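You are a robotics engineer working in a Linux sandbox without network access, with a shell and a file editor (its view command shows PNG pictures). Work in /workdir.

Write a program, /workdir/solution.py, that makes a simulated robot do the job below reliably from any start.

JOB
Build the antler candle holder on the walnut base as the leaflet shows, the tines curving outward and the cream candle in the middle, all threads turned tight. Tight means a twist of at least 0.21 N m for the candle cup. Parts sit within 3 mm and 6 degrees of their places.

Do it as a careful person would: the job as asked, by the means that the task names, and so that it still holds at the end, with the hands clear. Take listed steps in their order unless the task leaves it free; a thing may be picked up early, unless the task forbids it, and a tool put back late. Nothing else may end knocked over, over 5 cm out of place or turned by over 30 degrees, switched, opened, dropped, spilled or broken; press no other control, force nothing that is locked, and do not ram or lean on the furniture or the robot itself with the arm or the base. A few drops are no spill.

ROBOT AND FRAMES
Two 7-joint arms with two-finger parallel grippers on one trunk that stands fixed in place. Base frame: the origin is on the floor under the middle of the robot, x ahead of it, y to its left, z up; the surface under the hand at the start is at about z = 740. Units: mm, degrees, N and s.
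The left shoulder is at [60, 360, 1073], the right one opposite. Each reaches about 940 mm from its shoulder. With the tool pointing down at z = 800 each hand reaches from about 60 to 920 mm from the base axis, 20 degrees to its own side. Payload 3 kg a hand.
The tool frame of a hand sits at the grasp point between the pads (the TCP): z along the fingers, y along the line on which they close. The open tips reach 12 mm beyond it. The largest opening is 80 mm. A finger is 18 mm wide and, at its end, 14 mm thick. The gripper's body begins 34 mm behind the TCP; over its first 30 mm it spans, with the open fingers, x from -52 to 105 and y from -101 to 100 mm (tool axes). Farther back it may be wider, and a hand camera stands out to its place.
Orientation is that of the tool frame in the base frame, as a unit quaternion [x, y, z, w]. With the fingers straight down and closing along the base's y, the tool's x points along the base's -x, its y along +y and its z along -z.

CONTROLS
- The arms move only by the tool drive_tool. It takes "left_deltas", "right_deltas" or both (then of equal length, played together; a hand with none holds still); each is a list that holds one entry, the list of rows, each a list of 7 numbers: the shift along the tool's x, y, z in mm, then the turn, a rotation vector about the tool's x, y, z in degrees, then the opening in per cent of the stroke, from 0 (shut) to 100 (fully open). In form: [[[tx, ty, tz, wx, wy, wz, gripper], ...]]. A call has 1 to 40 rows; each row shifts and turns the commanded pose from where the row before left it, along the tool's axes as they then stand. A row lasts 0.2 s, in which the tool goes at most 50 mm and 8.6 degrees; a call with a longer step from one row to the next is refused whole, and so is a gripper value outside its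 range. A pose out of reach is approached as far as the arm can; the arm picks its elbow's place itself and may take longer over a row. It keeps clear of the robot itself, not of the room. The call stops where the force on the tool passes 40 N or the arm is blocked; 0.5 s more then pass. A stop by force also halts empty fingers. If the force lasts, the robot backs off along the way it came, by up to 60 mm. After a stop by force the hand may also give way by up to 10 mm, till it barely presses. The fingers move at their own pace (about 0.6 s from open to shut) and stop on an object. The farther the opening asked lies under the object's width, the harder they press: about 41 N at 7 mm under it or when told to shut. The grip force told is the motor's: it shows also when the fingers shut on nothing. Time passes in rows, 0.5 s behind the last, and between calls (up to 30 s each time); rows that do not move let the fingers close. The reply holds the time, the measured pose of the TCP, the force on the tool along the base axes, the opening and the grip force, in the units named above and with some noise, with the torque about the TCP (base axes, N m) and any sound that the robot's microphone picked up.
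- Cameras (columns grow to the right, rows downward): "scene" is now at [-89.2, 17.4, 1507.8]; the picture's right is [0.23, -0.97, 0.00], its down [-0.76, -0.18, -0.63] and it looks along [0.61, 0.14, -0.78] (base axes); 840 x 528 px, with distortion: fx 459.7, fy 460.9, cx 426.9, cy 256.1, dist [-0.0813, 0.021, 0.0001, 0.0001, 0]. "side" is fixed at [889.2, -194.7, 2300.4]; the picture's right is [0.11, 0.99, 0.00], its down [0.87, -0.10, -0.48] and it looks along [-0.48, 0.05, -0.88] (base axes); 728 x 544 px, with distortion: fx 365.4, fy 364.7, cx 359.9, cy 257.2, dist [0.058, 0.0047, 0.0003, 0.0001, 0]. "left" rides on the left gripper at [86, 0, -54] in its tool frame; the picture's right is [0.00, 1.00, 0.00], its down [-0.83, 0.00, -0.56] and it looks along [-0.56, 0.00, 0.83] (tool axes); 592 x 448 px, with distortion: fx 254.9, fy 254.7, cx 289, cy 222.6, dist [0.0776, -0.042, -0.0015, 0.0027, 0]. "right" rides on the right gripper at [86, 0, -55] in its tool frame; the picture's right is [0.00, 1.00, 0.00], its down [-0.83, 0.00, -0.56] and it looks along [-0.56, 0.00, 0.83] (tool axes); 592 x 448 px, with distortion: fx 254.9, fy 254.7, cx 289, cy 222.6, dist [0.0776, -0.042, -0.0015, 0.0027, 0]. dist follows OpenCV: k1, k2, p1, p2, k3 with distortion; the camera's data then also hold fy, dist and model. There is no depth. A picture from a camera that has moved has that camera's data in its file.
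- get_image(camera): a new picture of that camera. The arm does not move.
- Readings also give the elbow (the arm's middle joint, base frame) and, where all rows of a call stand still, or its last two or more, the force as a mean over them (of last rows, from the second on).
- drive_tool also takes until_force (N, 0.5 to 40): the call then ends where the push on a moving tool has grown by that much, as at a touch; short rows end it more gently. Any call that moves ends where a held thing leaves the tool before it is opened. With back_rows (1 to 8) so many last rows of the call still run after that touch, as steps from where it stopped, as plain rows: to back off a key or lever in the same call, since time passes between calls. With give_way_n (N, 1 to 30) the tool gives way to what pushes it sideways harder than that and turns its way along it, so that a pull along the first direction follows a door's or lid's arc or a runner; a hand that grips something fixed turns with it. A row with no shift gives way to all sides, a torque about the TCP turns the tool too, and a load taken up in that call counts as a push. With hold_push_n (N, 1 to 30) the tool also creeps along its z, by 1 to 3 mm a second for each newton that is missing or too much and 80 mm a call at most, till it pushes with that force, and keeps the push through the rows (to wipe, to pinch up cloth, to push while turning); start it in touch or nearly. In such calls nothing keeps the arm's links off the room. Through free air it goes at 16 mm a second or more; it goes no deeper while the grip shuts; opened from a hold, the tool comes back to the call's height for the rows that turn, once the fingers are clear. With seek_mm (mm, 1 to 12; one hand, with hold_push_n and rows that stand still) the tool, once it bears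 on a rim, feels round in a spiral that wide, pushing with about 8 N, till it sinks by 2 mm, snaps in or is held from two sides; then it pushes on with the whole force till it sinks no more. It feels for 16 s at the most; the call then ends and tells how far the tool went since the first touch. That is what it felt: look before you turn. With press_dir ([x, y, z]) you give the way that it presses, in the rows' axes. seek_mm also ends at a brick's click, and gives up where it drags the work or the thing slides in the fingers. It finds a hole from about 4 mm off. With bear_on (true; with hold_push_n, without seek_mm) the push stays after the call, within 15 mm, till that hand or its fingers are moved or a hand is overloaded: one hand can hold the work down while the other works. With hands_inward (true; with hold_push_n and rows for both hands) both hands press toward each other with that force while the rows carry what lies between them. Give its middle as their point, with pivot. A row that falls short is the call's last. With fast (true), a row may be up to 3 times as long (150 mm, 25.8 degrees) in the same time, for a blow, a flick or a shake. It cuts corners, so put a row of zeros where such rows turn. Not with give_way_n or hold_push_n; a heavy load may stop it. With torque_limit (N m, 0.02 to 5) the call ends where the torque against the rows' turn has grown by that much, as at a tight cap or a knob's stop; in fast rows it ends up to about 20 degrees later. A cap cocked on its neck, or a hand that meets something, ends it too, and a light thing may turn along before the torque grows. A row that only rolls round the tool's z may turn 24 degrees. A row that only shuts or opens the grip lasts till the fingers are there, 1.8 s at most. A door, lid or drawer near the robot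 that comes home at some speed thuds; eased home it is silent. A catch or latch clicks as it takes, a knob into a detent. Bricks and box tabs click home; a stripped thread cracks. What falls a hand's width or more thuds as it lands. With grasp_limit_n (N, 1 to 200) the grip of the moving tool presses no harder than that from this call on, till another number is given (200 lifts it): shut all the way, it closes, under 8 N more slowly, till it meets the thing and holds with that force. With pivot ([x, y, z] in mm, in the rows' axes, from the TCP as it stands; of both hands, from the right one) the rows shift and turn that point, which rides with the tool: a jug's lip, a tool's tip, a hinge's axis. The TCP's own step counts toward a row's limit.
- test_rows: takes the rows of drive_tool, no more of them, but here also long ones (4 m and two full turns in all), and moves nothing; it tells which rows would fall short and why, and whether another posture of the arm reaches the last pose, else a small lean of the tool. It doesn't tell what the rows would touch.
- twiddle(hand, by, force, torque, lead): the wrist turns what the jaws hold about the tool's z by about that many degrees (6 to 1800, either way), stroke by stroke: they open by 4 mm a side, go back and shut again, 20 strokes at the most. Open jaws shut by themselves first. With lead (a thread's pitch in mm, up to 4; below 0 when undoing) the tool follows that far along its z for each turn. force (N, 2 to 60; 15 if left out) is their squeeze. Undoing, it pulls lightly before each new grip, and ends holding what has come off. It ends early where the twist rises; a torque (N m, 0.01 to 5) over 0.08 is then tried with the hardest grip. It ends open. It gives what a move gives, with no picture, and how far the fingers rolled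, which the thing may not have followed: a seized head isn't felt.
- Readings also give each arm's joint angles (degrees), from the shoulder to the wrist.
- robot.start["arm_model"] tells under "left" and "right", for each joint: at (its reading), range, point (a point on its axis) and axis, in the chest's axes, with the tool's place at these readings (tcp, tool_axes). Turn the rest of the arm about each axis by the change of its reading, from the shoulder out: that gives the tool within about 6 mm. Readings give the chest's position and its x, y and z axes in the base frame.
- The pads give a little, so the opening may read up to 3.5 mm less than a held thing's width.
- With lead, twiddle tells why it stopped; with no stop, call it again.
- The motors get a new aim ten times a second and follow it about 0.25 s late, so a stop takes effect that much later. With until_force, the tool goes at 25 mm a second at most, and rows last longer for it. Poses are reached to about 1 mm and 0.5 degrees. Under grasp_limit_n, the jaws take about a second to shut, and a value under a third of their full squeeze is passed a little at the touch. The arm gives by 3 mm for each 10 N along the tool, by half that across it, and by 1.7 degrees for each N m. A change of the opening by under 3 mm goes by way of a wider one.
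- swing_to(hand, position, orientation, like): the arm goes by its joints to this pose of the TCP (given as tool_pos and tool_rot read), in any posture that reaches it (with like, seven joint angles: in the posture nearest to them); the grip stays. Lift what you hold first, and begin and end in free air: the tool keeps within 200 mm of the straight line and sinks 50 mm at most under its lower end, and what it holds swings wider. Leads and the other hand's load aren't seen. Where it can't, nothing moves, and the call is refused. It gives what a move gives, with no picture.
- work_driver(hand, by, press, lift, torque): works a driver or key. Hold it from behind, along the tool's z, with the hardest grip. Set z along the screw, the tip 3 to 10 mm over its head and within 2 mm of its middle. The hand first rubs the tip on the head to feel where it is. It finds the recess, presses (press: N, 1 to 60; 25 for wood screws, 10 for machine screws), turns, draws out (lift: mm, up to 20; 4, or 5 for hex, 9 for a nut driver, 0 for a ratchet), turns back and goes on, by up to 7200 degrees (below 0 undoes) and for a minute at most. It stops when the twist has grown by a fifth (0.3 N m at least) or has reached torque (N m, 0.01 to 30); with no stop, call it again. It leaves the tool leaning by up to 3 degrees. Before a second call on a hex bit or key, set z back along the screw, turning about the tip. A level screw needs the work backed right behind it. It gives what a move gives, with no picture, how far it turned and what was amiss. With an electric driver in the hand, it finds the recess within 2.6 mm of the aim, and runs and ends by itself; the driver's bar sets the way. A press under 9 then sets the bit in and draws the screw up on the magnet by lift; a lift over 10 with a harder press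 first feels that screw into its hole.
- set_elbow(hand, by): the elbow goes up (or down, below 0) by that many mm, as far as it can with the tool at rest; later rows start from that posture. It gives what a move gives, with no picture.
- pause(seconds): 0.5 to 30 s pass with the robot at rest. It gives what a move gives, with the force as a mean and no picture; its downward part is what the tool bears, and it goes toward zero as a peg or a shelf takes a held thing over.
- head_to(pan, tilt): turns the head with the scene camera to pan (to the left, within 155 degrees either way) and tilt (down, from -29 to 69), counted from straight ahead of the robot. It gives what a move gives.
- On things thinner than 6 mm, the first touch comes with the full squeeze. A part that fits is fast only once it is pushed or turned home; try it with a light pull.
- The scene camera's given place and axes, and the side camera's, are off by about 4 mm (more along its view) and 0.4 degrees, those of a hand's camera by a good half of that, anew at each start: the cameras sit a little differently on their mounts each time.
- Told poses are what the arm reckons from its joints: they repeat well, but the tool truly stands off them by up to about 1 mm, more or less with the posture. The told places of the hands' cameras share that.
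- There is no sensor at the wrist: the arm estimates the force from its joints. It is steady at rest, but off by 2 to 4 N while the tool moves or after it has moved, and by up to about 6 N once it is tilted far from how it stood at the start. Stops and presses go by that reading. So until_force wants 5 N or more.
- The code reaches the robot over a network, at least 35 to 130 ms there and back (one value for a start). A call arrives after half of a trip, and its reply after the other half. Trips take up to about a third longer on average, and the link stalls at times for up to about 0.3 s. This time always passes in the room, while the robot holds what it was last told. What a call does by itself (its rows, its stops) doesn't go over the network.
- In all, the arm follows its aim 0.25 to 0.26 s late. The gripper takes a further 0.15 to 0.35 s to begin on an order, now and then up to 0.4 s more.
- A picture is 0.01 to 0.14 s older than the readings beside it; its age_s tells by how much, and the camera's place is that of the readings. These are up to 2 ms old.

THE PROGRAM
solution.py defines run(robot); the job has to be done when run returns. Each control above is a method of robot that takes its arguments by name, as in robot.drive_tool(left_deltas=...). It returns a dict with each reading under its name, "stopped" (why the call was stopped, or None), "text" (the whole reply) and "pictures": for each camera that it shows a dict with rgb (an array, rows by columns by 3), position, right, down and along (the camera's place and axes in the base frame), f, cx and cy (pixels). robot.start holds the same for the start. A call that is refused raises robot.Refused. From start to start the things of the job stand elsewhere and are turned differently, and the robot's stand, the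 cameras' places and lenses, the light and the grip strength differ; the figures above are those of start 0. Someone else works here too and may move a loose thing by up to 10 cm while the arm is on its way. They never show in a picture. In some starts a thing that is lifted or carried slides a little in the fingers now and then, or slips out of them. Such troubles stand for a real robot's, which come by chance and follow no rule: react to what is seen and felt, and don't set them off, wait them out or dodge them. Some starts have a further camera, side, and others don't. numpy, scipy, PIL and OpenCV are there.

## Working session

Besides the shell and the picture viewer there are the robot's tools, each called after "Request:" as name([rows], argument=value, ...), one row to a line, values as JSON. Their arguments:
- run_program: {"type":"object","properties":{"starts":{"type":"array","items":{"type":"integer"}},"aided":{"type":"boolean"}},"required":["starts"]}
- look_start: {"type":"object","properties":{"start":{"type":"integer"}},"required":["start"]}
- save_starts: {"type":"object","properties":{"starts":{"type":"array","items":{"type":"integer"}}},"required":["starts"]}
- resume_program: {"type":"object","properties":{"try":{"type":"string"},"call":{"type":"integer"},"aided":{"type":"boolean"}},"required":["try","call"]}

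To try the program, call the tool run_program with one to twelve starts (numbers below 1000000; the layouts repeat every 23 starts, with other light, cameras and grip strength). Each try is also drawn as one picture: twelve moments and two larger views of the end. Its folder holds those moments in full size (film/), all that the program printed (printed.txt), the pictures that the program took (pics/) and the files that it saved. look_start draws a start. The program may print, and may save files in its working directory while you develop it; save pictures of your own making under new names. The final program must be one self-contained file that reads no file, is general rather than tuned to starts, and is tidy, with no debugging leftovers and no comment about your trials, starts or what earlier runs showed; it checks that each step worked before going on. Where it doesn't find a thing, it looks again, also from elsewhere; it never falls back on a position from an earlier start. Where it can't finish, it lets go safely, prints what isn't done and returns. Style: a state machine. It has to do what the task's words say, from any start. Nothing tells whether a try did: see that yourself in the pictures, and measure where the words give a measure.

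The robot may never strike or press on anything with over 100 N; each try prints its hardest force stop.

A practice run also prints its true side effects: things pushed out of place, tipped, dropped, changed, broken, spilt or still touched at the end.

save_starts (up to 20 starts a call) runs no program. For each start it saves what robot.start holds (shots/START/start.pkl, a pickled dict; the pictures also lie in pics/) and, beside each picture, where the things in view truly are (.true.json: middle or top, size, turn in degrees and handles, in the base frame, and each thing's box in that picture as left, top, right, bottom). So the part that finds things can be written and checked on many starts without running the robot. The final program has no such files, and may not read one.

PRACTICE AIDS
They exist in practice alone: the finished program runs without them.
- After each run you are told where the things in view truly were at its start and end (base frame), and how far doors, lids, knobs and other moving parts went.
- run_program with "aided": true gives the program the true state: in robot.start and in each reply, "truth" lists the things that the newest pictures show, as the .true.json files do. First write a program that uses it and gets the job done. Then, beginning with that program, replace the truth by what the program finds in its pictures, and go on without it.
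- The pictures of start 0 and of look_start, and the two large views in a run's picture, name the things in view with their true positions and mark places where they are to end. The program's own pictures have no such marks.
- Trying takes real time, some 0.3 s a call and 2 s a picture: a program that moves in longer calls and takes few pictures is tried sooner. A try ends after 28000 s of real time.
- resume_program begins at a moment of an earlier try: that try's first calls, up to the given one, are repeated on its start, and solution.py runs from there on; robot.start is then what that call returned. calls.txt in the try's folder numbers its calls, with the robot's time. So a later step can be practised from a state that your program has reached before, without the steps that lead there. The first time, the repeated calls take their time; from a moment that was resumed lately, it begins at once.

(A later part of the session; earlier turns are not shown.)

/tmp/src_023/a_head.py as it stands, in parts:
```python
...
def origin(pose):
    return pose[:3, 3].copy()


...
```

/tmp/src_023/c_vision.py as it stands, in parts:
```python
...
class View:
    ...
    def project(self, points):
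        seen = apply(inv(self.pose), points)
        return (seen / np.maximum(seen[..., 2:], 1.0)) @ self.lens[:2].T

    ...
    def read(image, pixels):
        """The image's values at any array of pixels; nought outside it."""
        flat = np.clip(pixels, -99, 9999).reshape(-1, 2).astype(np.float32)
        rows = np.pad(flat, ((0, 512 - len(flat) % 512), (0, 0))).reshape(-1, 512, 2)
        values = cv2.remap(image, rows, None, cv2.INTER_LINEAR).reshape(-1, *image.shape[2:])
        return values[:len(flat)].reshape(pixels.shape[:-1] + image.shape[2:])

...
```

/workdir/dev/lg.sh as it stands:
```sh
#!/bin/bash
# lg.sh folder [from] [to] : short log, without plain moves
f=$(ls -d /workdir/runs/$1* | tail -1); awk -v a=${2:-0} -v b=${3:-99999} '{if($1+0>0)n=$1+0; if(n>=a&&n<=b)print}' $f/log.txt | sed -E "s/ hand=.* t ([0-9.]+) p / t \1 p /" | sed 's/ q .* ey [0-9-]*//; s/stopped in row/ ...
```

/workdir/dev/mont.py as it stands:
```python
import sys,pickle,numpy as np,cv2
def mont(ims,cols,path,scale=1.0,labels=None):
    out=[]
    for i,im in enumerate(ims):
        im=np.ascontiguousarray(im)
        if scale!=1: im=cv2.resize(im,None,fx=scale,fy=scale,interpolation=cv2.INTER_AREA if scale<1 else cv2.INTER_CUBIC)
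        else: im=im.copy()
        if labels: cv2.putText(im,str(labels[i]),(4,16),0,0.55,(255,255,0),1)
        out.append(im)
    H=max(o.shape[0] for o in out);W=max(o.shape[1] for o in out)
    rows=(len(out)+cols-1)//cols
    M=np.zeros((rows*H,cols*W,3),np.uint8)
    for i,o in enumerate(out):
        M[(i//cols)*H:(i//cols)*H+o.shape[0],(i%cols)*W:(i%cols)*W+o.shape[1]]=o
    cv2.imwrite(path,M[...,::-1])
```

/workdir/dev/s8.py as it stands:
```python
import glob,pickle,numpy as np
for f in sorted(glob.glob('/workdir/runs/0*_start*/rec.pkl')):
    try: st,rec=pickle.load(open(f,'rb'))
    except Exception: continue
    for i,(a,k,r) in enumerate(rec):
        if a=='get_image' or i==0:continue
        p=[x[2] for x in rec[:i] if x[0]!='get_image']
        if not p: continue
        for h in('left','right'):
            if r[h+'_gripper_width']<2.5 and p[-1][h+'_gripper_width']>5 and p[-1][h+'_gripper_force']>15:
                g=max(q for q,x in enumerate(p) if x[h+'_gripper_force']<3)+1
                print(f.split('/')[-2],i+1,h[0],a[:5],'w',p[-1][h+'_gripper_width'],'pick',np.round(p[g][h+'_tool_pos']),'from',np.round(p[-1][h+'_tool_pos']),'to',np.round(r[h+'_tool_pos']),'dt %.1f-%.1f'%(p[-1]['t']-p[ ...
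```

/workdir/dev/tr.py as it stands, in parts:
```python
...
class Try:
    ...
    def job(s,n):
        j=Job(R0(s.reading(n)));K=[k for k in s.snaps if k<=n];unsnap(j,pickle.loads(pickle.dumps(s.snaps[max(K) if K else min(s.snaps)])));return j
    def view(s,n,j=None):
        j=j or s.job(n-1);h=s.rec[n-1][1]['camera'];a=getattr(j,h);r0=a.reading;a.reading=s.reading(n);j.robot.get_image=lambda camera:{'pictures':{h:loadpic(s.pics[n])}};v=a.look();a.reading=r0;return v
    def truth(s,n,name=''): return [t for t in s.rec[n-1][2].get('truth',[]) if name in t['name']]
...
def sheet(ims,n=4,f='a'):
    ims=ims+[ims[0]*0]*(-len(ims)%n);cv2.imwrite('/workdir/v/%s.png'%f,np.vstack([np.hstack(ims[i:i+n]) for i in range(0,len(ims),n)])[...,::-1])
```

```bash
cd /workdir; ls runs | grep -E '^02[345]'; cat dev/t_full.py; for s in 24 27 40 32 43; do echo "#### $s"; dev/lg.sh 025_start$s | grep -v ' pic ' | head -40 | cut -c1-170; done
```

```text
023_start100
023_start101
023_start107
023_start110
023_start90
023_start91
023_start92
023_start93
023_start95
023_start96
023_start97
023_start98
024_start101
024_start110
024_start74
024_start81
024_start82
024_start83
024_start95
024_start96
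025_start23
025_start24
025_start26
025_start27
025_start29
025_start32
025_start33
025_start34
025_start35
025_start37
025_start40
025_start43

import json,sys
KN={k.name:k for k in KIT}
def pack(t): return t and (t.kind.name,t.pose,t.sunk)
def unpack(t): return t and Thing(KN[t[0]],t[1],t[2])
def snap(j,state):
    w=dict(j.world.__dict__);w['standing']=[pack(t) for t in w['standing']];w['built']=[pack(t) for t in w['built']]
    w['leaflets']=[(t.kind.corners[:,0].min(),j.world.back,(t.kind.corners[:,1].min(),t.kind.corners[:,1].max())) for t in w['leaflets']];w['places']=w['places'] if w['places'] is None else w['places'][[0,-1],[0,-1]]
    return dict(m=j.mounting and dict(j.mounting.__dict__),w=w,n=len(j.seats),state=state,arms=[(a.mount,a.table_tone,a.camera_offsets[:],pack(a.held),a.held_width,a.opening,a.aim) for a in(j.left,j.right)])
def unsnap(j,S):
    w=j.world;w.__dict__.update(S['w']);w.standing=[unpack(t) for t in w.standing];w.built=[unpack(t) for t in w.built];w.leaflets=[leaflet(*l) for l in w.leaflets]
    a,b=w.places;w.places=grid(np.arange(a[0],b[0]+1,CELL),np.arange(a[1],b[1]+1,CELL),TABLE)
    j.seats=j.seats[len(j.seats)-S['n']:];j.mounting=S.get('m') and Mounting(**S['m'])
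    for a,x in zip((j.left,j.right),S['arms']): a.mount,a.table_tone,a.camera_offsets,h,a.held_width,a.opening,a.aim=x;a.held=unpack(h)
def spy(name):
    f=globals()[name]
    def g(thing,*a,**k):
        p=thing.pose.copy();h=thing.heart;r=f(thing,*a,**k)
        if sys._getframe(1).f_code.co_name not in('search','locate','best_fit','<genexpr>'): log('   ',name,thing.kind.name,'%.2f'%r,'at',thing.heart,'moved',thing.heart-h,'turn',turn_of(thing.pose@inv(p)))
        return r
    globals()[name]=g
spy('fit');spy('locate')
_bf=best_fit
def best_fit(G,*a,**k):
    p=G[0].pose.copy();h=G[0].heart;r,t=_bf(G,*a,**k);log('    best',t.kind.name,'#%d %.2f'%(G.index(t),r),'moved',t.heart-h,'turn',turn_of(t.pose@inv(p)));return r,t
_sm=Job.see_mounted
def see_mounted(s,*a):
    r=_sm(s,*a);log('    seat confidence %.2f'%r[0],a[0].kind.name);return r
Job.see_mounted=see_mounted
SB=[]
class Quit(BaseException):pass
def run(robot):
    cfg=json.load(open('/workdir/dev/cfg.json'));S=None
    if 'arm_model' not in robot.start or robot.start['t']>0:
        st,rec=pickle.load(open(cfg['from']+'/rec.pkl','rb'));S=pickle.load(open(cfg['from']+'/snaps.pkl','rb'))[cfg['call']]
    robot=Tap(robot)
    if S: robot.start=robot.last={**st,**[r for n,k,r in rec[:cfg['call']] if n!='get_image'][-1]};robot.n=cfg['call'];robot.rec=rec[:cfg['call']]
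    j=Job(robot);snaps={};t00=time.time()
    if cfg.get('only'): j.seats=[s for i,s in enumerate(j.seats) if i in cfg['only']]
    if cfg.get('focus'):
        far=[t for t in robot.start['truth'] if 'pan' in t['name'] and t['centre'][0]>820 and -185<t['centre'][1]<-155]
        j.seats=j.seats[4:7] if far else j.seats[10:14];wt=j.ways_to
        def ways_to(T):
            F=[t for t in T if (t.heart[0]>700 and t.heart[1]<-100 if far else t.heart[1]>j.world.edge-135)]
            if not F and not j.world.missing(j.seats[0].kind): print('FOCUS DONE');raise Quit
            return wt(F)
        j.ways_to=ways_to
    if S: unsnap(j,S);j.views=[None]*(S['state']!='SEEK');j.wake=lambda:State[S['state']]
    if cfg.get('force') and int(abs(robot.start['right_tool_pos'][1])*10+.5)%cfg['force']==0:
        print('FORCED');done=set();ck,mt,sp=j.check,j.mount,j.left.spin
        def once(k):
            r=k not in done;done.add(k);return r
        def check():
            i=17-len(j.seats)
            if i in(10,12): j.mounting.place=j.seats[0].pose
            if i in(0,2,4,7,13,14) and once(i):
                j.left.go(j.left.aim@shift(-45*Z));raise Setback('forced')
            return ck()
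        def mount():
            r=mt();i=17-len(j.seats)
            if i in(10,12): j.mounting.place=j.mounting.place@turn((9 if i==10 else -9)*Z)
            return r
        def spin(*a):
            if 17-len(j.seats)==9 and j.mounting.turned>600 and once('s'): raise Setback('forced')
            return sp(*a)
        j.check,j.mount,j.left.spin=check,mount,spin
    def wrap_state(name):
        f=getattr(j,name)
        def g():
            log('==',name,'left',len(j.seats),j.seats[0].kind.name if j.seats else '','call',robot.n,'real %.0f'%(time.time()-t00))
            if name in('choose','mount','hand_over','screw','finish','seek','recover','set_down','regrip'): snaps[robot.n]=snap(j,name.upper())
            if name=='recover' and len(SB)>=cfg.get('most',99) or time.time()-t00>cfg.get('real',3600) or os.path.exists('/workdir/dev/STOP'): raise Quit
            try: nx=f()
            except Exception as e: log('!!',repr(e));SB.append(e);print('call',robot.n,end=' ');raise
            if name=='choose' and nx.name in('PICK','NUDGE'):
                g=j.grasp;log('    chose',g.thing.kind.name,g.thing.heart,j.arm.name,j.purpose.name,'lean %.0f open %.0f'%(angle(g.pose[:3,2],-Z),g.opening),getattr(g,'way',''),'skew %.0f h %.0f'%(90-angle(g.pose[:3,1],g.thing.axis),(inv(g.thing.pose)@g.pose)[2,3]))
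            return nx
        setattr(j,name,g)
    for s in State:
        if s is not State.END: wrap_state(s.name.lower())
    try: j.run()
    except Quit: print('quit, left',len(j.seats))
    except Exception: print(traceback.format_exc()[-900:])
    print('real %.0f'%(time.time()-t00))
    pickle.dump((robot.start if not S else st,robot.rec),open('rec.pkl','wb'));pickle.dump(snaps,open('snaps.pkl','wb'))
#### 24
== wake left 6 crown call 0 real 0
 known [([665.0, -184.0, 755.0], 0, 42)]
 chose crown [664.8 -184.3 755. ] right SET_DOWN lean 15 open 62 skew -0 h 17
 locate crown 0.75 at [664.2 -183.1 755. ] moved [-0.6 1.1 0. ] turn [-0. 0. 1.6]
21 r 9 until_for=9.0 t 43.5 p [664.5 -182.6 757. ] F [0 0 1] w 62.1 0
22 r 1 grasp_lim=200 t 45.2 p [664.3 -182.7 756.7] F [0 0 2] w 47.0 30
 DROP crown [660. -151.1 843.9]
!! Setback('dropped crown')
== recover left 6 crown call 26 real 129
== survey left 6 crown call 26 real 129
 known []
== seek left 6 crown call 45 real 173
 known []
== seek left 6 crown call 54 real 223
 known []
== seek left 6 crown call 64 real 249
 known []
== seek left 6 crown call 64 real 249
 known []
== seek left 6 crown call 70 real 264
 known []
== seek left 6 crown call 80 real 293
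 known []
== seek left 6 crown call 90 real 321
 known []
== seek left 6 crown call 91 real 325
 known []
== seek left 6 crown call 103 real 359
!! Setback('no crown is to be had')
== recover left 6 crown call 103 real 359
== survey left 6 crown call 104 real 361
 known []
== seek left 6 crown call 122 real 407
 known []
== seek left 6 crown call 131 real 461
 known []
== seek left 6 crown call 139 real 486
 known []
== seek left 6 crown call 145 real 504
 known []
#### 27
== wake left 6 crown call 0 real 0
 known [([802.0, -1.0, 755.0], 0, 154)]
 chose crown [801.6 -0.7 755. ] right SET_DOWN lean 15 open 62 skew -0 h 17
 locate crown 0.72 at [801.4 0.1 755. ] moved [-0.2 0.8 0. ] turn [-0. 0. 1.]
21 r 9 until_for=9.0 t 47.8 p [801.6 0.6 757.9] F [0 -3 2] w 61.9 0
22 r 1 grasp_lim=200 t 49.5 p [801.5 0.5 757.6] F [1 -3 2] w 46.4 26
 DROP crown [790.2 7.1 848.5]
!! Setback('dropped crown')
== recover left 6 crown call 26 real 154
== survey left 6 crown call 26 real 154
 known []
== seek left 6 crown call 44 real 193
 known []
== seek left 6 crown call 51 real 234
 known []
== seek left 6 crown call 57 real 251
 known []
== seek left 6 crown call 65 real 274
 known []
== seek left 6 crown call 66 real 277
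 known []
== seek left 6 crown call 66 real 277
 known []
== seek left 6 crown call 78 real 315
 known []
== seek left 6 crown call 78 real 315
 known []
== seek left 6 crown call 84 real 327
 known []
== seek left 6 crown call 93 real 354
 known []
== seek left 6 crown call 99 real 375
!! Setback('no crown is to be had')
== recover left 6 crown call 99 real 375
== survey left 6 crown call 99 real 375
 known []
== seek left 6 crown call 115 real 413
 known []
== seek left 6 crown call 122 real 461
 known []
#### 40
== wake left 6 crown call 0 real 0
 known [([783.0, -61.0, 755.0], 0, -137)]
 chose crown [782.8 -61.5 755. ] right SET_DOWN lean 15 open 62 skew -0 h 17
 locate crown 0.83 at [783.3 -60.9 755. ] moved [0.5 0.6 0. ] turn [-0. -0. -1.3]
21 r 9 until_for=9.0 t 47.0 p [783.9 -60.5 758.1] F [-1 -3 0] w 61.9 0
22 r 1 grasp_lim=200 t 48.6 p [783.9 -60.7 757.9] F [-2 -2 0] w 45.0 40
!! Setback('the crown slipped out of the fingers')
== recover left 6 crown call 24 real 146
== survey left 6 crown call 24 real 146
 known [([738.0, -15.0, 755.0], 0, 152)]
 chose crown [738.2 -15.1 755. ] left MOUNT lean 0 open 62 skew 0 h 17
 locate crown 0.78 at [736.1 -15.1 755. ] moved [-2.2 -0. 0. ] turn [0. -0. -1.3]
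47 l 9 until_for=9.0 t 88.0 p [736.1 -15.1 757.9] F [0 -2 2] w 61.9 0
48 l 1 grasp_lim=200 t 89.6 p [736.4 -14.8 756.9] F [0 -3 2] w 46.0 39
 DROP crown [664. 94.3 862. ]
!! Setback('dropped crown')
== recover left 6 crown call 52 real 214
== survey left 6 crown call 52 real 214
 known []
== seek left 6 crown call 69 real 258
 known []
== seek left 6 crown call 76 real 307
 known []
== seek left 6 crown call 82 real 324
 known []
== seek left 6 crown call 82 real 324
 known []
== seek left 6 crown call 88 real 341
 known []
== seek left 6 crown call 97 real 370
 known []
== seek left 6 crown call 106 real 401
 known []
== seek left 6 crown call 106 real 401
 known []
== seek left 6 crown call 114 real 421
 known []
== seek left 6 crown call 114 real 422
!! Setback('no crown is to be had')
== recover left 6 crown call 114 real 422
#### 32
== wake left 6 crown call 0 real 0
 known [([687.0, -110.0, 755.0], 0, 160)]
 chose crown [687.1 -110.2 755. ] left MOUNT lean 0 open 61 skew -0 h 17
 locate crown 0.79 at [687.8 -109.2 755. ] moved [0.7 1. 0. ] turn [-0. 0. -3.8]
21 l 9 until_for=9.0 t 45.8 p [688. -108.7 757. ] F [-2 1 1] w 61.0 0
22 l 1 grasp_lim=200 t 47.6 p [688.1 -108.6 757. ] F [-3 0 2] w 45.1 39
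 DROP crown [658.2 42.6 869.1]
!! Setback('dropped crown')
== recover left 6 crown call 27 real 140
== survey left 6 crown call 27 real 140
 known []
== seek left 6 crown call 44 real 179
 known []
== seek left 6 crown call 51 real 217
 known []
== seek left 6 crown call 62 real 255
 known []
== seek left 6 crown call 62 real 256
 known []
== seek left 6 crown call 68 real 272
 known []
== seek left 6 crown call 77 real 292
 known []
== seek left 6 crown call 85 real 320
 known []
== seek left 6 crown call 85 real 320
!! Setback('no crown is to be had')
== recover left 6 crown call 85 real 320
== survey left 6 crown call 85 real 320
 known []
== seek left 6 crown call 103 real 364
 known []
== seek left 6 crown call 110 real 435
 known []
== seek left 6 crown call 117 real 457
 known []
== seek left 6 crown call 125 real 485
 known []
== seek left 6 crown call 133 real 514
 known []
#### 43
== wake left 6 crown call 0 real 0
 known [([633.0, -143.0, 755.0], 0, 24)]
 chose crown [632.6 -142.6 755. ] left MOUNT lean 0 open 62 skew 0 h 17
 locate crown 0.74 at [633.9 -141.7 755. ] moved [1.3 1. 0. ] turn [-0. 0. -3.5]
21 l 9 until_for=9.0 t 42.9 p [634. -142. 757.1] F [-2 -1 1] w 62.1 0
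22 l 1 grasp_lim=200 t 44.4 p [633.9 -141.8 757.1] F [-1 0 1] w 47.1 34
 DROP crown [632.9 -15.3 843.5]
!! Setback('dropped crown')
== recover left 6 crown call 26 real 129
== survey left 6 crown call 26 real 129
 known []
== seek left 6 crown call 43 real 169
 known []
== seek left 6 crown call 51 real 207
 known []
== seek left 6 crown call 58 real 226
 known []
== seek left 6 crown call 67 real 251
 known []
== seek left 6 crown call 77 real 277
 known []
== seek left 6 crown call 86 real 310
 known []
== seek left 6 crown call 86 real 310
 known []
== seek left 6 crown call 98 real 345
!! Setback('no crown is to be had')
== recover left 6 crown call 98 real 345
== survey left 6 crown call 99 real 347
 known []
== seek left 6 crown call 117 real 395
 known []
== seek left 6 crown call 126 real 445
 known []
== seek left 6 crown call 137 real 482
 known []
== seek left 6 crown call 140 real 490
 known []
== seek left 6 crown call 140 real 490
 known []
```

```bash
cd /workdir/dev; cat tr.py; cat > u1.py <<'E'
from tr import *
import sys
tiles=[]
for s in (24,27,40,32,43):
    T=Try('025_start%d'%s)
    last=max(T.pics); tr=None
    for n in sorted(T.pics):
        try:
            t=T.truth(n,'crown')
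            if t: tr=t
        except Exception as e: pass
    print(s,tr)
E
python u1.py
```

```text
# offline access to a recorded try
import os;os.environ['OMP_NUM_THREADS']=os.environ['OPENBLAS_NUM_THREADS']='1'
from core import *
import core
_s=open('/workdir/dev/t_full.py').read();exec(_s[:_s.index('def spy')])
class R0:
    class Refused(Exception):pass
    def __init__(s,st):s.start=st
class Try:
    def __init__(s,name):
        s.f=sorted(glob.glob('/workdir/runs/'+name))[-1];s.start,s.rec=pickle.load(open(s.f+'/rec.pkl','rb'));s.snaps=pickle.load(open(s.f+'/snaps.pkl','rb'))
        P=sorted([f for f in glob.glob(s.f+'/pics/*.png') if '/000_' not in f],key=lambda f:int(os.path.basename(f).split('_')[0]))
        N=[i+1 for i,r in enumerate(s.rec) if r[0]=='get_image'];s.pics=dict(zip(N[::-1],P[::-1]))
    def reading(s,n): return {**s.start,**([{}]+[r for a,k,r in s.rec[:n] if a!='get_image'])[-1]}
    def job(s,n):
        j=Job(R0(s.reading(n)));K=[k for k in s.snaps if k<=n];unsnap(j,pickle.loads(pickle.dumps(s.snaps[max(K) if K else min(s.snaps)])));return j
    def view(s,n,j=None):
        j=j or s.job(n-1);h=s.rec[n-1][1]['camera'];a=getattr(j,h);r0=a.reading;a.reading=s.reading(n);j.robot.get_image=lambda camera:{'pictures':{h:loadpic(s.pics[n])}};v=a.look();a.reading=r0;return v
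    def truth(s,n,name=''): return [t for t in s.rec[n-1][2].get('truth',[]) if name in t['name']]
    def next_pic(s,n): return min(k for k in s.pics if k>n)
def why(ob,p,op):
    c=apply(p,hand_corners(round(op)));st,b,r,_,_,L=ob.arm.posture(p)
    own=apply(inv(p),ob.points);D=np.array([norm(own-own.clip(l,h),axis=1) for l,h in hand_boxes(op)]);i,k=np.unravel_index(D.argmin(),D.shape)
    return 'st %.0f bend %.0f roll %.0f | z %.1f body %.0f wall %.0f limbwall %.0f limb %.0f box%d %.0f %s'%(st,b,r,c[:,2].min()-740,c[-72:,2].min()-740,(ob.walls-c[:,:2]).min(),((ob.walls-L[:,:2]).min(1)-LIMB_RADII).min(),(ob.tree.query(L)[0]-LIMB_RADII).min(),i,D.min(),ob.points[k].round())
def sheet(ims,n=4,f='a'):
    ims=ims+[ims[0]*0]*(-len(ims)%n);cv2.imwrite('/workdir/v/%s.png'%f,np.vstack([np.hstack(ims[i:i+n]) for i in range(0,len(ims),n)])[...,::-1])
24 [{'name': 'knobbly antler crown', 'centre': [646.0, -138.0, 763.0], 'size': [48.0, 46.0, 26.0], 'yaw': 167.0, 'tilt': 90, 'foot_top_z': [730.0, 795.0]}]
27 [{'name': 'knobbly antler crown', 'centre': [852.0, 5.0, 761.0], 'size': [48.0, 46.0, 26.0], 'yaw': -121.0, 'tilt': 144, 'foot_top_z': [731.0, 790.0]}]
40 [{'name': 'knobbly antler crown', 'centre': [688.0, 113.0, 763.0], 'size': [48.0, 46.0, 26.0], 'yaw': 124.0, 'tilt': 90, 'foot_top_z': [730.0, 795.0]}]
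32 [{'name': 'knobbly antler crown', 'centre': [647.0, 54.0, 793.0], 'size': [48.0, 46.0, 26.0], 'yaw': -16.0, 'tilt': 0, 'foot_top_z': [780.0, 806.0]}]
43 [{'name': 'knobbly antler crown', 'centre': [622.0, -35.0, 756.0], 'size': [48.0, 46.0, 26.0], 'yaw': 170.0, 'tilt': 0, 'foot_top_z': [743.0, 770.0]}]
```

```bash
cd /workdir/dev; cat core.py | head -30; cat > u1.py <<'E'
from tr import *
import sys
tiles=[]
for s in (24,27,40,32,43):
    T=Try('025_start%d'%s)
    N=sorted(T.pics);c=[t for n in N for t in T.truth(n,'crown')][-1]['centre']
    j=T.job(60)
    V=[]
    for n in N:
        if n<55 or n>135: continue
        v=T.view(n,j);px=v.project(np.array(c))
        if v.read(v.open,px): V.append((norm(origin(v.pose)-c),n,v,px))
    V.sort(key=lambda a:a[0])
    for d,n,v,px in V[:6]:
        r=int(60*255/d);im=cv2.getRectSubPix(v.rgb,(2*r,2*r),tuple(map(float,px)));im=cv2.resize(im,(220,220),interpolation=cv2.INTER_CUBIC).clip(0,255).astype(np.uint8)
        cv2.putText(im,'%d/%d'%(s,n),(3,14),0,.5,(255,0,0));tiles.append(im)
sheet(tiles,6)
E
python u1.py
```

```text
# loads the program's sources for offline work
import sys,glob,pickle,json,time;sys.path.insert(0,'/workdir/dev')
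for _f in sorted(glob.glob('/workdir/dev/src/*.py')): exec(compile(open(_f).read(),_f,'exec'))
from geo import loadpic,start,truth,gain
from mont import mont
np.set_printoptions(suppress=True,precision=2,linewidth=170)
def table_tone0(views):
    t=np.vstack([v.read(v.tone,px)[v.read(v.open,px)>0] for v in views for px in [v.project(grid(np.arange(300,820,8.),np.arange(-300,500,8.),TABLE))]])[:,:2]
    m=np.median(t[t[:,0]<np.percentile(t[:,0],30)],0)
    for i in range(5): m=np.median(t[norm(t-m,axis=1)<.08],0)
    return m
def prep(pics,s,h,widths=None,calpics=None):
    d=start(s);v0=View(d['pictures'][h]);bias=origin(v0.pose@inv(CAMERA_MOUNT))-d[h+'_tool_pos']
    V=[View(p) for p in pics];C=[View(p) for p in calpics] if calpics else V[:8]
    e=mount_error(C,80);m=table_tone0(C)
    for i,v in enumerate(V):
        v.tool=shift(-bias)@v.pose@inv(CAMERA_MOUNT);v.pose=v.tool@shift(e)@CAMERA_MOUNT
        v.open=v.open_past([apply(v.tool,p) for p in hand_pieces(widths[i] if widths else 80)]);v.tone[...,:2]-=m
    return V
def survey_views(s,run='006'):
    S=pickle.load(open(f'/workdir/runs/{run}_start{s}/survey.pkl','rb'))
    return [v for h in('left','right') for v in prep([p for a,p,r in S if a==h],s,h)]
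def zoom(v,things,c=None,half=45,N=320,edges=True,others=(),g=1.7):
    c=things[0].heart if c is None else np.array(c,float);px=v.project(c);r=half*v.lens[0,0]/apply(inv(v.pose),c)[2];k=N/2/r
    M=np.array([[-k,0,N/2+k*px[0]],[0,-k,N/2+k*px[1]]]);im=gain(cv2.warpAffine(v.rgb*(.6+.4*v.open[...,None]),M,(N,N),flags=cv2.INTER_CUBIC),g)
    for t in things:
        P,n,o,cl,_=find_edges(t,v,v.open_to(t.heart,[x for x in others if x is not t]),2.)
        for p,nn,oo,c_ in zip(v.project(P),n,o,cl):
            q=M@np.r_[p,1];e=M@np.r_[p+nn*oo,1]
            if edges: cv2.line(im,tuple(q.round().astype(int)),tuple(e.round().astype(int)),(255,0,255),1)
```

View /workdir/v/a.png

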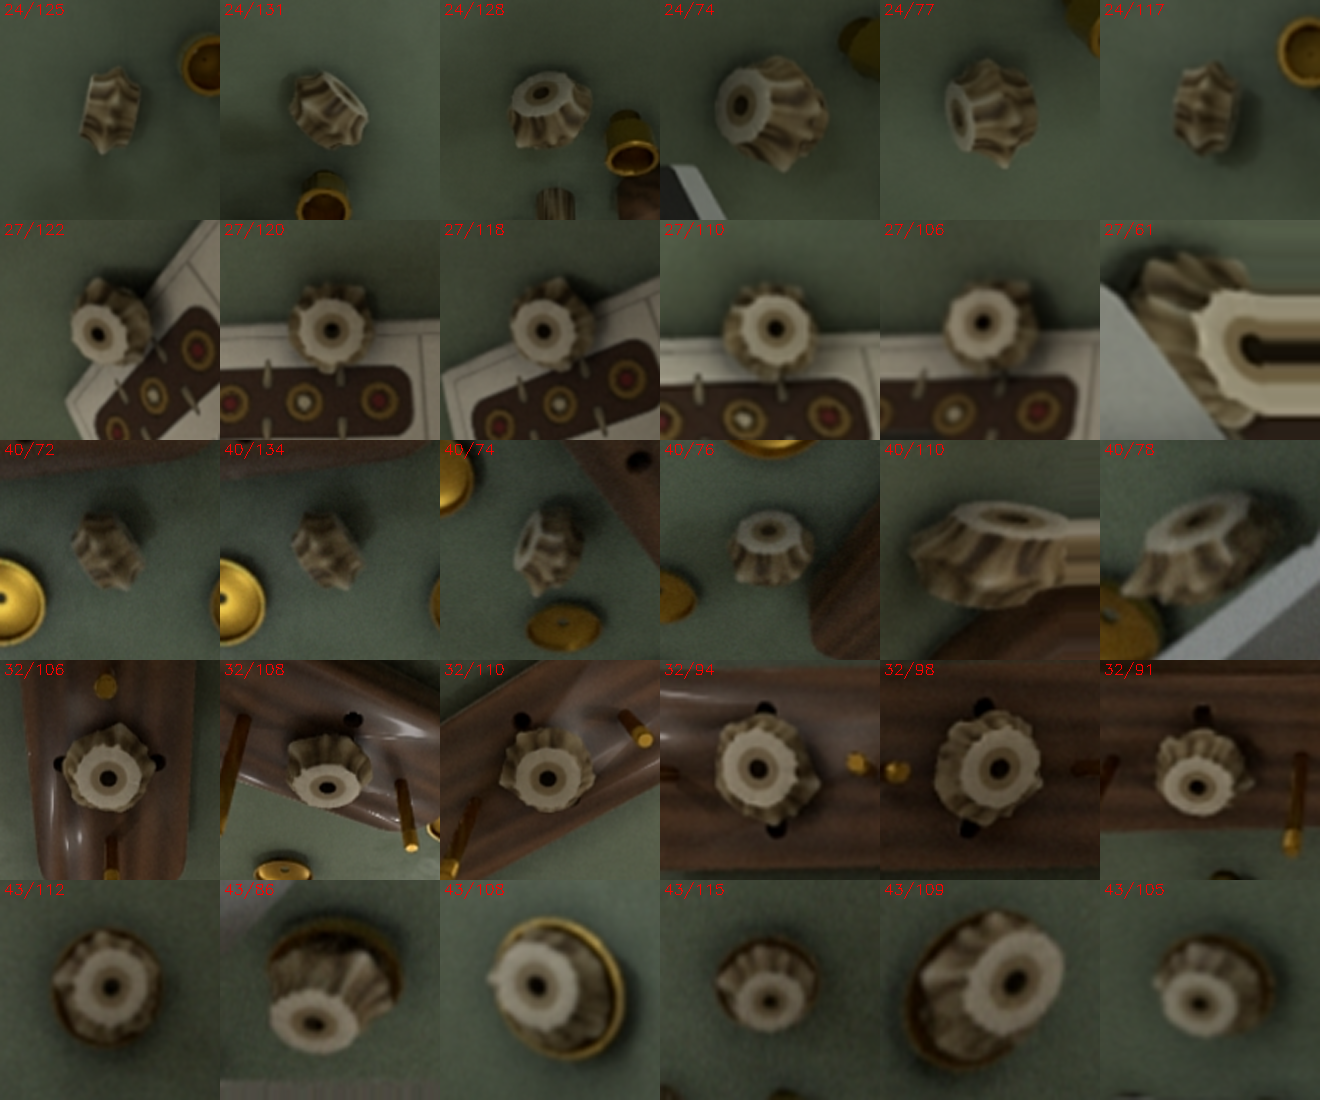

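```bash
cd /workdir; for s in 29 37 33; do echo "#### $s"; dev/lg.sh 025_start$s | grep -E 'DROP|chose|!!|known \[\(' | cut -c1-150 | uniq | head -50; done; cd dev; python s8.py 2>&1 | tail -40
```

```text
#### 29
 known [([725.0, -145.0, 755.0], 0, -173)]
 chose crown [724.8 -144.6 755. ] right SET_DOWN lean 0 open 61 skew -0 h 17
 DROP crown [693.4 -34.9 853.3]
!! Setback('dropped crown')
 known [([708.0, -47.0, 755.0], 0, -36)]
 chose crown [708. -47.4 755. ] left MOUNT lean 0 open 62 skew 0 h 17
 known [([492.0, -105.0, 760.0], 0, 76), ([744.0, -76.0, 760.0], 0, 128), ([750.0, 100.0, 760.0], 0, -144)]
 chose sleeve [491.8 -104.5 760. ] left MOUNT lean 0 open 46 skew 0 h 25
 DROP sleeve [559.2 -40.7 874.9]
!! Setback('dropped sleeve')
 known [([488.0, -51.0, 760.0], 0, -20)]
 chose sleeve [488.5 -51. 760. ] left MOUNT lean 0 open 46 skew 0 h 25
 known [([498.0, 65.0, 745.0], 0, 40), ([837.0, -161.0, 745.0], 0, -37), ([386.0, -114.0, 745.0], 0, -114)]
 chose pan [498.2 64.9 745. ] left MOUNT lean 0 open 72 skew -0 h 14
 DROP pan [593.6 38.8 866. ]
!! Setback('dropped pan')
 known [([553.0, 58.0, 746.0], 180, -66)]
 chose pan [552.6 57.9 746. ] right SET_DOWN lean 0 open 72 skew 0 h -3
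 known [([360.0, 142.0, 746.0], 180, 3)]
 chose pan [359.8 141.9 746. ] left SET_DOWN lean 48 open 62 skew 0 h -5
!! refused swing_to it found no way there; nothing moved
 known [([394.0, 85.0, 745.0], 0, 5)]
 chose pan [394.3 84.5 745. ] left MOUNT lean 0 open 72 skew -0 h 14
 known [([743.0, 321.0, 761.0], 0, -86)]
 chose cup [742.9 321.5 761. ] left MOUNT lean 0 open 46 skew -0 h 26
 DROP cup [707.9 228.7 841.4]
!! Setback('dropped cup')
 known [([708.0, 213.0, 761.0], 0, 72)]
 chose sleeve [750. 99.6 760. ] left SET_DOWN lean 15 open 46 skew 0 h 25
 known [([708.0, 213.0, 761.0], 0, 72)]
 chose cup [582.3 312.7 761. ] left SET_DOWN lean 15 open 46 skew -0 h 26
 known [([708.0, 213.0, 761.0], 0, 72), ([619.0, -121.0, 761.0], 0, -149)]
 chose cup [618.9 -121. 761. ] left MOUNT lean 0 open 46 skew -0 h 26
 known [([470.0, 259.0, 748.0], 92, -7), ([854.0, 394.0, 748.0], 92, 38), ([572.0, 133.0, 748.0], 92, -92), ([796.0, 483.0, 748.0], 92, 122)]
 chose tine [470.3 259.3 748. ] right HAND_OVER lean 0 open 34 skew -5 h 11
 DROP tine [470.4 249. 848.3]
!! Setback('dropped tine')
 known [([372.0, 249.0, 748.0], 92, -142)]
 chose tine [371.6 249.2 748. ] right HAND_OVER lean 0 open 34 skew 5 h 11
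 known [([563.0, 444.0, 790.0], 0, 64), ([634.0, 428.0, 790.0], 0, 73)]
 chose red candle [633.5 427.8 790. ] left MOUNT lean 0 open 37 skew 0 h 60
 DROP red candle [633.6 350.7 908.6]
!! Setback('dropped red candle')
 known [([654.0, 349.0, 751.0], 90, -5)]
 chose red candle [654.4 348.7 750.8] left SET_DOWN lean 30 open 29 skew 2 h 61
!! refused swing_to it found no way there; nothing moved
 known [([382.0, 120.0, 785.0], 0, 150)]
 chose red candle [382.2 120.5 785. ] left MOUNT lean 0 open 38 skew -0 h 60
#### 37
 known [([804.0, -204.0, 755.0], 0, 141)]
 chose crown [803.7 -203.7 755. ] right SET_DOWN lean 15 open 61 skew 0 h 17
 DROP crown [782.3 -157.2 836.9]
!! Setback('dropped crown')
 known [([839.0, -206.0, 755.0], 0, 138)]
 chose crown [838.7 -205.8 755. ] right SET_DOWN lean 3 open 53 skew 3 h 20
 known [([460.0, -59.0, 755.0], 0, -34)]
 chose crown [459.6 -59.4 755. ] left MOUNT lean 0 open 62 skew 0 h 17
 known [([521.0, -212.0, 760.0], 0, 34), ([545.0, 37.0, 760.0], 0, -92), ([468.0, 47.0, 760.0], 0, -94)]
 chose sleeve [520.5 -211.8 760. ] left MOUNT lean 0 open 46 skew 0 h 25
 DROP sleeve [602.7 -73.4 844.6]
!! Setback('dropped sleeve')
 known [([605.0, -64.0, 760.0], 0, -67)]
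 chose sleeve [604.6 -63.6 760. ] left MOUNT lean 0 open 46 skew -0 h 25
 known [([708.0, -94.0, 745.0], 0, 21), ([610.0, -137.0, 745.0], 0, -78), ([518.0, -145.0, 745.0], 0, -61)]
 chose pan [610.5 -137.2 745. ] left MOUNT lean 0 open 72 skew -0 h 14
 DROP pan [615. -89.9 829.9]
!! Setback('dropped pan')
 known [([615.0, -89.0, 745.0], 0, 58)]
 chose pan [615.1 -89.5 745. ] left MOUNT lean 0 open 72 skew 0 h 14
 known [([740.0, 292.0, 761.0], 0, -143)]
 chose cup [739.7 292.3 761. ] left MOUNT lean 0 open 46 skew -0 h 26
 DROP cup [703.4 177.9 863.9]
!! Setback('dropped cup')
 known [([719.0, 144.0, 755.0], 90, -98)]
 chose cup [719.3 143.8 755. ] left NUDGE lean 30 open 80 [6. 22.2 0. ] skew 53 h 12
 known [([722.0, 149.0, 755.0], 90, -113)]
 chose cup [721.9 149.3 755. ] left NUDGE lean 19 open 80 [-21.5 80.2 0. ] skew 55 h 7
 known [([744.0, 203.0, 761.0], 0, 177)]
 chose cup [744. 202.7 761. ] left MOUNT lean 0 open 46 skew -0 h 26
!! Setback('the fingers met something on the way to the cup')
 known [([744.0, 203.0, 761.0], 0, 177), ([711.0, 209.0, 755.0], 90, -89)]
 chose cup [744. 202.7 761. ] left MOUNT lean 0 open 46 skew -0 h 26
 known [([481.0, 462.0, 748.0], 92, 176), ([804.0, 425.0, 748.0], 92, -86), ([471.0, 107.0, 748.0], 92, -2), ([700.0, 519.0, 748.0], 92, 10)]
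 chose tine [470.6 107. 748. ] right HAND_OVER lean 0 open 26 skew -5 h 11
 DROP tine [465.1 105.2 842.6]
!! Setback('dropped tine')
 known [([469.0, 110.0, 748.0], 92, -22)]
 chose tine [468.7 109.6 748. ] right HAND_OVER lean 0 open 34 skew -5 h 11
 known [([669.0, 369.0, 790.0], 0, 128), ([787.0, 506.0, 785.0], 0, -163)]
 chose red candle [669.3 368.8 790. ] left MOUNT lean 0 open 37 skew 0 h 60
 DROP red candle [657.3 149.6 902.2]
!! Setback('dropped red candle')
 known [([680.0, 170.0, 791.0], 91, -2)]
 chose red candle [680. 170.4 791. ] left SET_DOWN lean 25 open 29 skew 1 h 62
 known [([404.0, -35.0, 785.0], 0, -151)]
 chose red candle [403.8 -35.2 785. ] left MOUNT lean 0 open 38 skew 0 h 60
#### 33
 known [([699.0, -103.0, 755.0], 0, 176)]
 chose crown [699.3 -102.7 755. ] left MOUNT lean 0 open 61 skew -0 h 17
 DROP crown [656.1 43.9 850.8]
!! Setback('dropped crown')
 known [([701.0, 77.0, 767.0], 71, 126)]
 chose crown [700.7 76.7 767. ] left SET_DOWN lean 37 open 52 skew -3 h 20
!! Setback('the crown slipped out of the fingers')
 known [([698.0, 69.0, 767.0], 46, 125)]
 chose crown [697.6 69.1 767. ] left SET_DOWN lean 15 open 52 skew 7 h 22
 known [([380.0, 61.0, 755.0], 0, -91)]
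 chose crown [379.6 60.7 755. ] left MOUNT lean 0 open 62 skew -0 h 17
 known [([566.0, -50.0, 760.0], 0, -106), ([716.0, -25.0, 760.0], 0, 157), ([724.0, 40.0, 760.0], 0, -165)]
 chose sleeve [566.3 -50.4 760. ] left MOUNT lean 0 open 46 skew -0 h 25
 DROP sleeve [591.2 4.3 829.9]
!! Setback('dropped sleeve')
 known [([522.0, -12.0, 755.0], 90, 161)]
 chose sleeve [521.9 -12.1 755. ] right SET_DOWN lean 19 open 37 skew 1 h 22
 known [([379.0, 65.0, 755.0], 90, 31)]
 chose sleeve [379. 65.3 755. ] left SET_DOWN lean 28 open 46 skew -0 h 25
 known [([360.0, 79.0, 760.0], 0, 77)]
 chose sleeve [360.2 78.6 760. ] left MOUNT lean 0 open 46 skew 0 h 25
 known [([627.0, -163.0, 745.0], 0, 64), ([488.0, -49.0, 745.0], 0, -123), ([512.0, 169.0, 745.0], 0, 10)]
 chose pan [487.9 -48.8 745. ] left MOUNT lean 0 open 72 skew 0 h 14
 DROP pan [481.2 -42.2 851.9]
!! Setback('dropped pan')
 known [([508.0, -53.0, 745.0], 0, 44)]
 chose pan [508.3 -53.1 745. ] left MOUNT lean 0 open 72 skew 0 h 14
 known [([731.0, 185.0, 761.0], 0, -94)]
 chose cup [730.8 184.6 761. ] left MOUNT lean 0 open 46 skew -0 h 26
 DROP cup [698.8 151.3 860.9]
!! Setback('dropped cup')
 known [([760.0, 197.0, 751.0], 180, 56)]
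 chose cup [759.7 196.5 751. ] left SET_DOWN lean 0 open 46 skew -0 h 18
 known [([354.0, 55.0, 755.0], 90, 144)]
 chose cup [354.3 55.2 755. ] right SET_DOWN lean 30 open 45 skew -0 h 26
 known [([379.0, 63.0, 755.0], 90, 30)]
 chose cup [378.9 63.1 755. ] left SET_DOWN lean 45 open 45 skew 0 h 26
!! refused swing_to it found no way there; nothing moved
 known [([382.0, 62.0, 761.0], 0, 167)]
 chose cup [381.9 61.7 761. ] left MOUNT lean 0 open 46 skew 0 h 26
 known [([744.0, 318.0, 748.0], 92, 113), ([804.0, 341.0, 748.0], 92, 53), ([701.0, 556.0, 748.0], 92, -172), ([496.0, 348.0, 748.0], 92, -168)]
 chose tine [496.2 347.6 748. ] left SET_DOWN lean 15 open 34 skew 5 h 11
 DROP tine [530.4 322.4 851.8]
!! Setback('dropped tine')
 known [([524.0, 304.0, 748.0], 92, -145)]
 chose tine [523.8 303.8 748. ] right SET_DOWN lean 15 open 35 skew -11 h 24
 known [([380.0, 62.0, 748.0], 92, 140)]
 chose tine [380.2 62. 748. ] right HAND_OVER lean 0 open 34 skew -5 h 11
 known [([671.0, 421.0, 790.0], 0, -13), ([740.0, 420.0, 790.0], 0, 42)]
 chose red candle [670.5 420.7 790. ] left MOUNT lean 0 open 37 skew -0 h 60
013_start10 60 l drive w 30.2 pick [718.  50. 765.] from [718.  50. 765.] to [718.  50. 820.] dt 0.0-2.2 stopped in row 5 (
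016_start10 586 l drive w 20.9 pick [669. 419. 804.] from [669. 419. 804.] to [669. 420. 855.] dt 0.0-2.2 stopped in row 8 (
016_start10 628 l swing w 16.3 pick [697. 554. 758.] from [493. 440. 811.] to [382. 200. 812.] dt 5.5-13.3 stopped (left hand
017_start21 72 l drive w 16.8 pick [342. 483. 755.] from [342. 483. 755.] to [351. 482. 808.] dt 0.0-1.6 
017_start22 360 r drive w 16.5 pick [349. 120. 753.] from [349. 120. 753.] to [349. 120. 808.] dt 0.0-1.7 
017_start8 162 r drive w 16.8 pick [ 490. -100.  753.] from [ 638. -124. 1073.] to [ 631. -119. 1076.] dt 21.1-22.7 stopped in row 4 (
018_start25 57 l swing w 30.5 pick [617. 135. 764.] from [617. 135. 820.] to [495. 167. 868.] dt 1.5-5.0 stopped (left hand
018_start25 82 l drive w 29.2 pick [722.  75. 765.] from [722.  75. 765.] to [722.  75. 820.] dt 0.0-1.5 
018_start25 513 l drive w 11.9 pick [634.  76. 894.] from [700.  83. 853.] to [700.  83. 808.] dt 72.7-75.8 stopped in row 13 
018_start25 698 l swing w 9.7 pick [455. 474. 755.] from [454. 465. 869.] to [456. 464. 870.] dt 5.7-6.6 stopped (left hand
018_start30 41 l swing w 30.7 pick [ 609. -108.  764.] from [ 609. -109.  820.] to [629.  20. 863.] dt 1.6-3.9 stopped (left hand
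018_start33 153 l drive w 29.5 pick [730. 185. 767.] from [730. 185. 767.] to [729. 184. 822.] dt 0.0-1.6 
018_start33 584 r drive w 16.6 pick [408.  96. 754.] from [408.  96. 754.] to [408.  96. 808.] dt 0.0-1.6 
018_start36 38 l swing w 46.2 pick [460. -79. 757.] from [460. -79. 812.] to [496. -60. 828.] dt 1.6-4.1 stopped (left hand
018_start36 219 l swing w 54.6 pick [452.  -6. 754.] from [453.  -6. 808.] to [531.  93. 875.] dt 1.5-5.4 stopped (left hand
018_start36 262 l drive w 29.6 pick [679. -63. 766.] from [679. -63. 766.] to [679. -63. 821.] dt 0.0-1.6 
021_start50 23 r drive w 46.4 pick [802.  -1. 756.] from [802.  -1. 756.] to [798.  -3. 811.] dt 0.0-2.2 stopped in row 5 (
021_start52 190 r drive w 53.2 pick [ 748. -159.  756.] from [ 748. -159.  756.] to [ 746. -156.  810.] dt 0.0-2.5 stopped in row 5 (
021_start55 56 l drive w 30.0 pick [ 515. -207.  766.] from [ 515. -207.  766.] to [ 515. -207.  820.] dt 0.0-2.2 stopped in row 5 (
021_start60 365 l swing w 11.2 pick [553.  74. 955.] from [515.  55. 883.] to [477.  51. 872.] dt 24.4-27.7 stopped (left hand
021_start60 636 r swing w 16.5 pick [417. -38. 753.] from [417. -39. 808.] to [480. -40. 930.] dt 1.6-5.5 stopped (right han
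021_start60 717 l swing w 19.3 pick [671. 369. 805.] from [640. -59. 915.] to [576. -69. 924.] dt 14.4-16.4 stopped (left hand
021_start64 23 l drive w 47.1 pick [ 528. -210.  756.] from [ 528. -210.  756.] to [ 528. -210.  811.] dt 0.0-2.3 stopped in row 5 (
021_start64 575 l drive w 16.5 pick [616. 494. 757.] from [560. -40. 837.] to [560. -40. 777.] dt 9.4-14.4 stopped in row 23 
022_start69 40 l drive w 46.4 pick [461. -19. 757.] from [461. -19. 757.] to [461. -19. 811.] dt 0.0-2.2 stopped in row 5 (
022_start69 65 l drive w 46.6 pick [460. -17. 758.] from [460. -17. 758.] to [460. -17. 812.] dt 0.0-2.3 stopped in row 5 (
022_start69 500 r swing w 16.8 pick [469.  -1. 754.] from [469.  -2. 809.] to [504. -31. 827.] dt 1.6-5.3 stopped (right han
022_start71 76 l drive w 30.0 pick [ 508. -140.  765.] from [ 508. -140.  765.] to [ 508. -140.  820.] dt 0.0-1.6 
022_start74 551 l drive w 28.8 pick [787. 499. 757.] from [786. 497. 758.] to [786. 498. 792.] dt 0.7-2.1 stopped in row 5 (
023_start100 237 l drive w 54.6 pick [429. -39. 754.] from [429. -39. 754.] to [429. -39. 809.] dt 0.0-2.2 stopped in row 5 (
023_start98 234 l drive w 29.4 pick [744. 322. 766.] from [743. 322. 820.] to [743. 203. 821.] dt 1.6-4.7 stopped in row 6 (
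024_start83 62 l swing w 29.3 pick [740. 294. 766.] from [740. 294. 877.] to [721. 110. 878.] dt 4.0-6.7 stopped (left hand
025_start23 151 l drive w 29.2 pick [ 442. -257.  765.] from [ 442. -257.  765.] to [ 442. -256.  820.] dt 0.0-1.6 
025_start33 61 l drive w 43.4 pick [702.  84. 776.] from [702.  84. 776.] to [710.  94. 793.] dt 1.3-2.6 stopped in row 4 (
025_start40 24 r swing w 45.0 pick [784. -61. 758.] from [779. -60. 812.] to [653. 117. 854.] dt 1.6-3.9 stopped (right han
```

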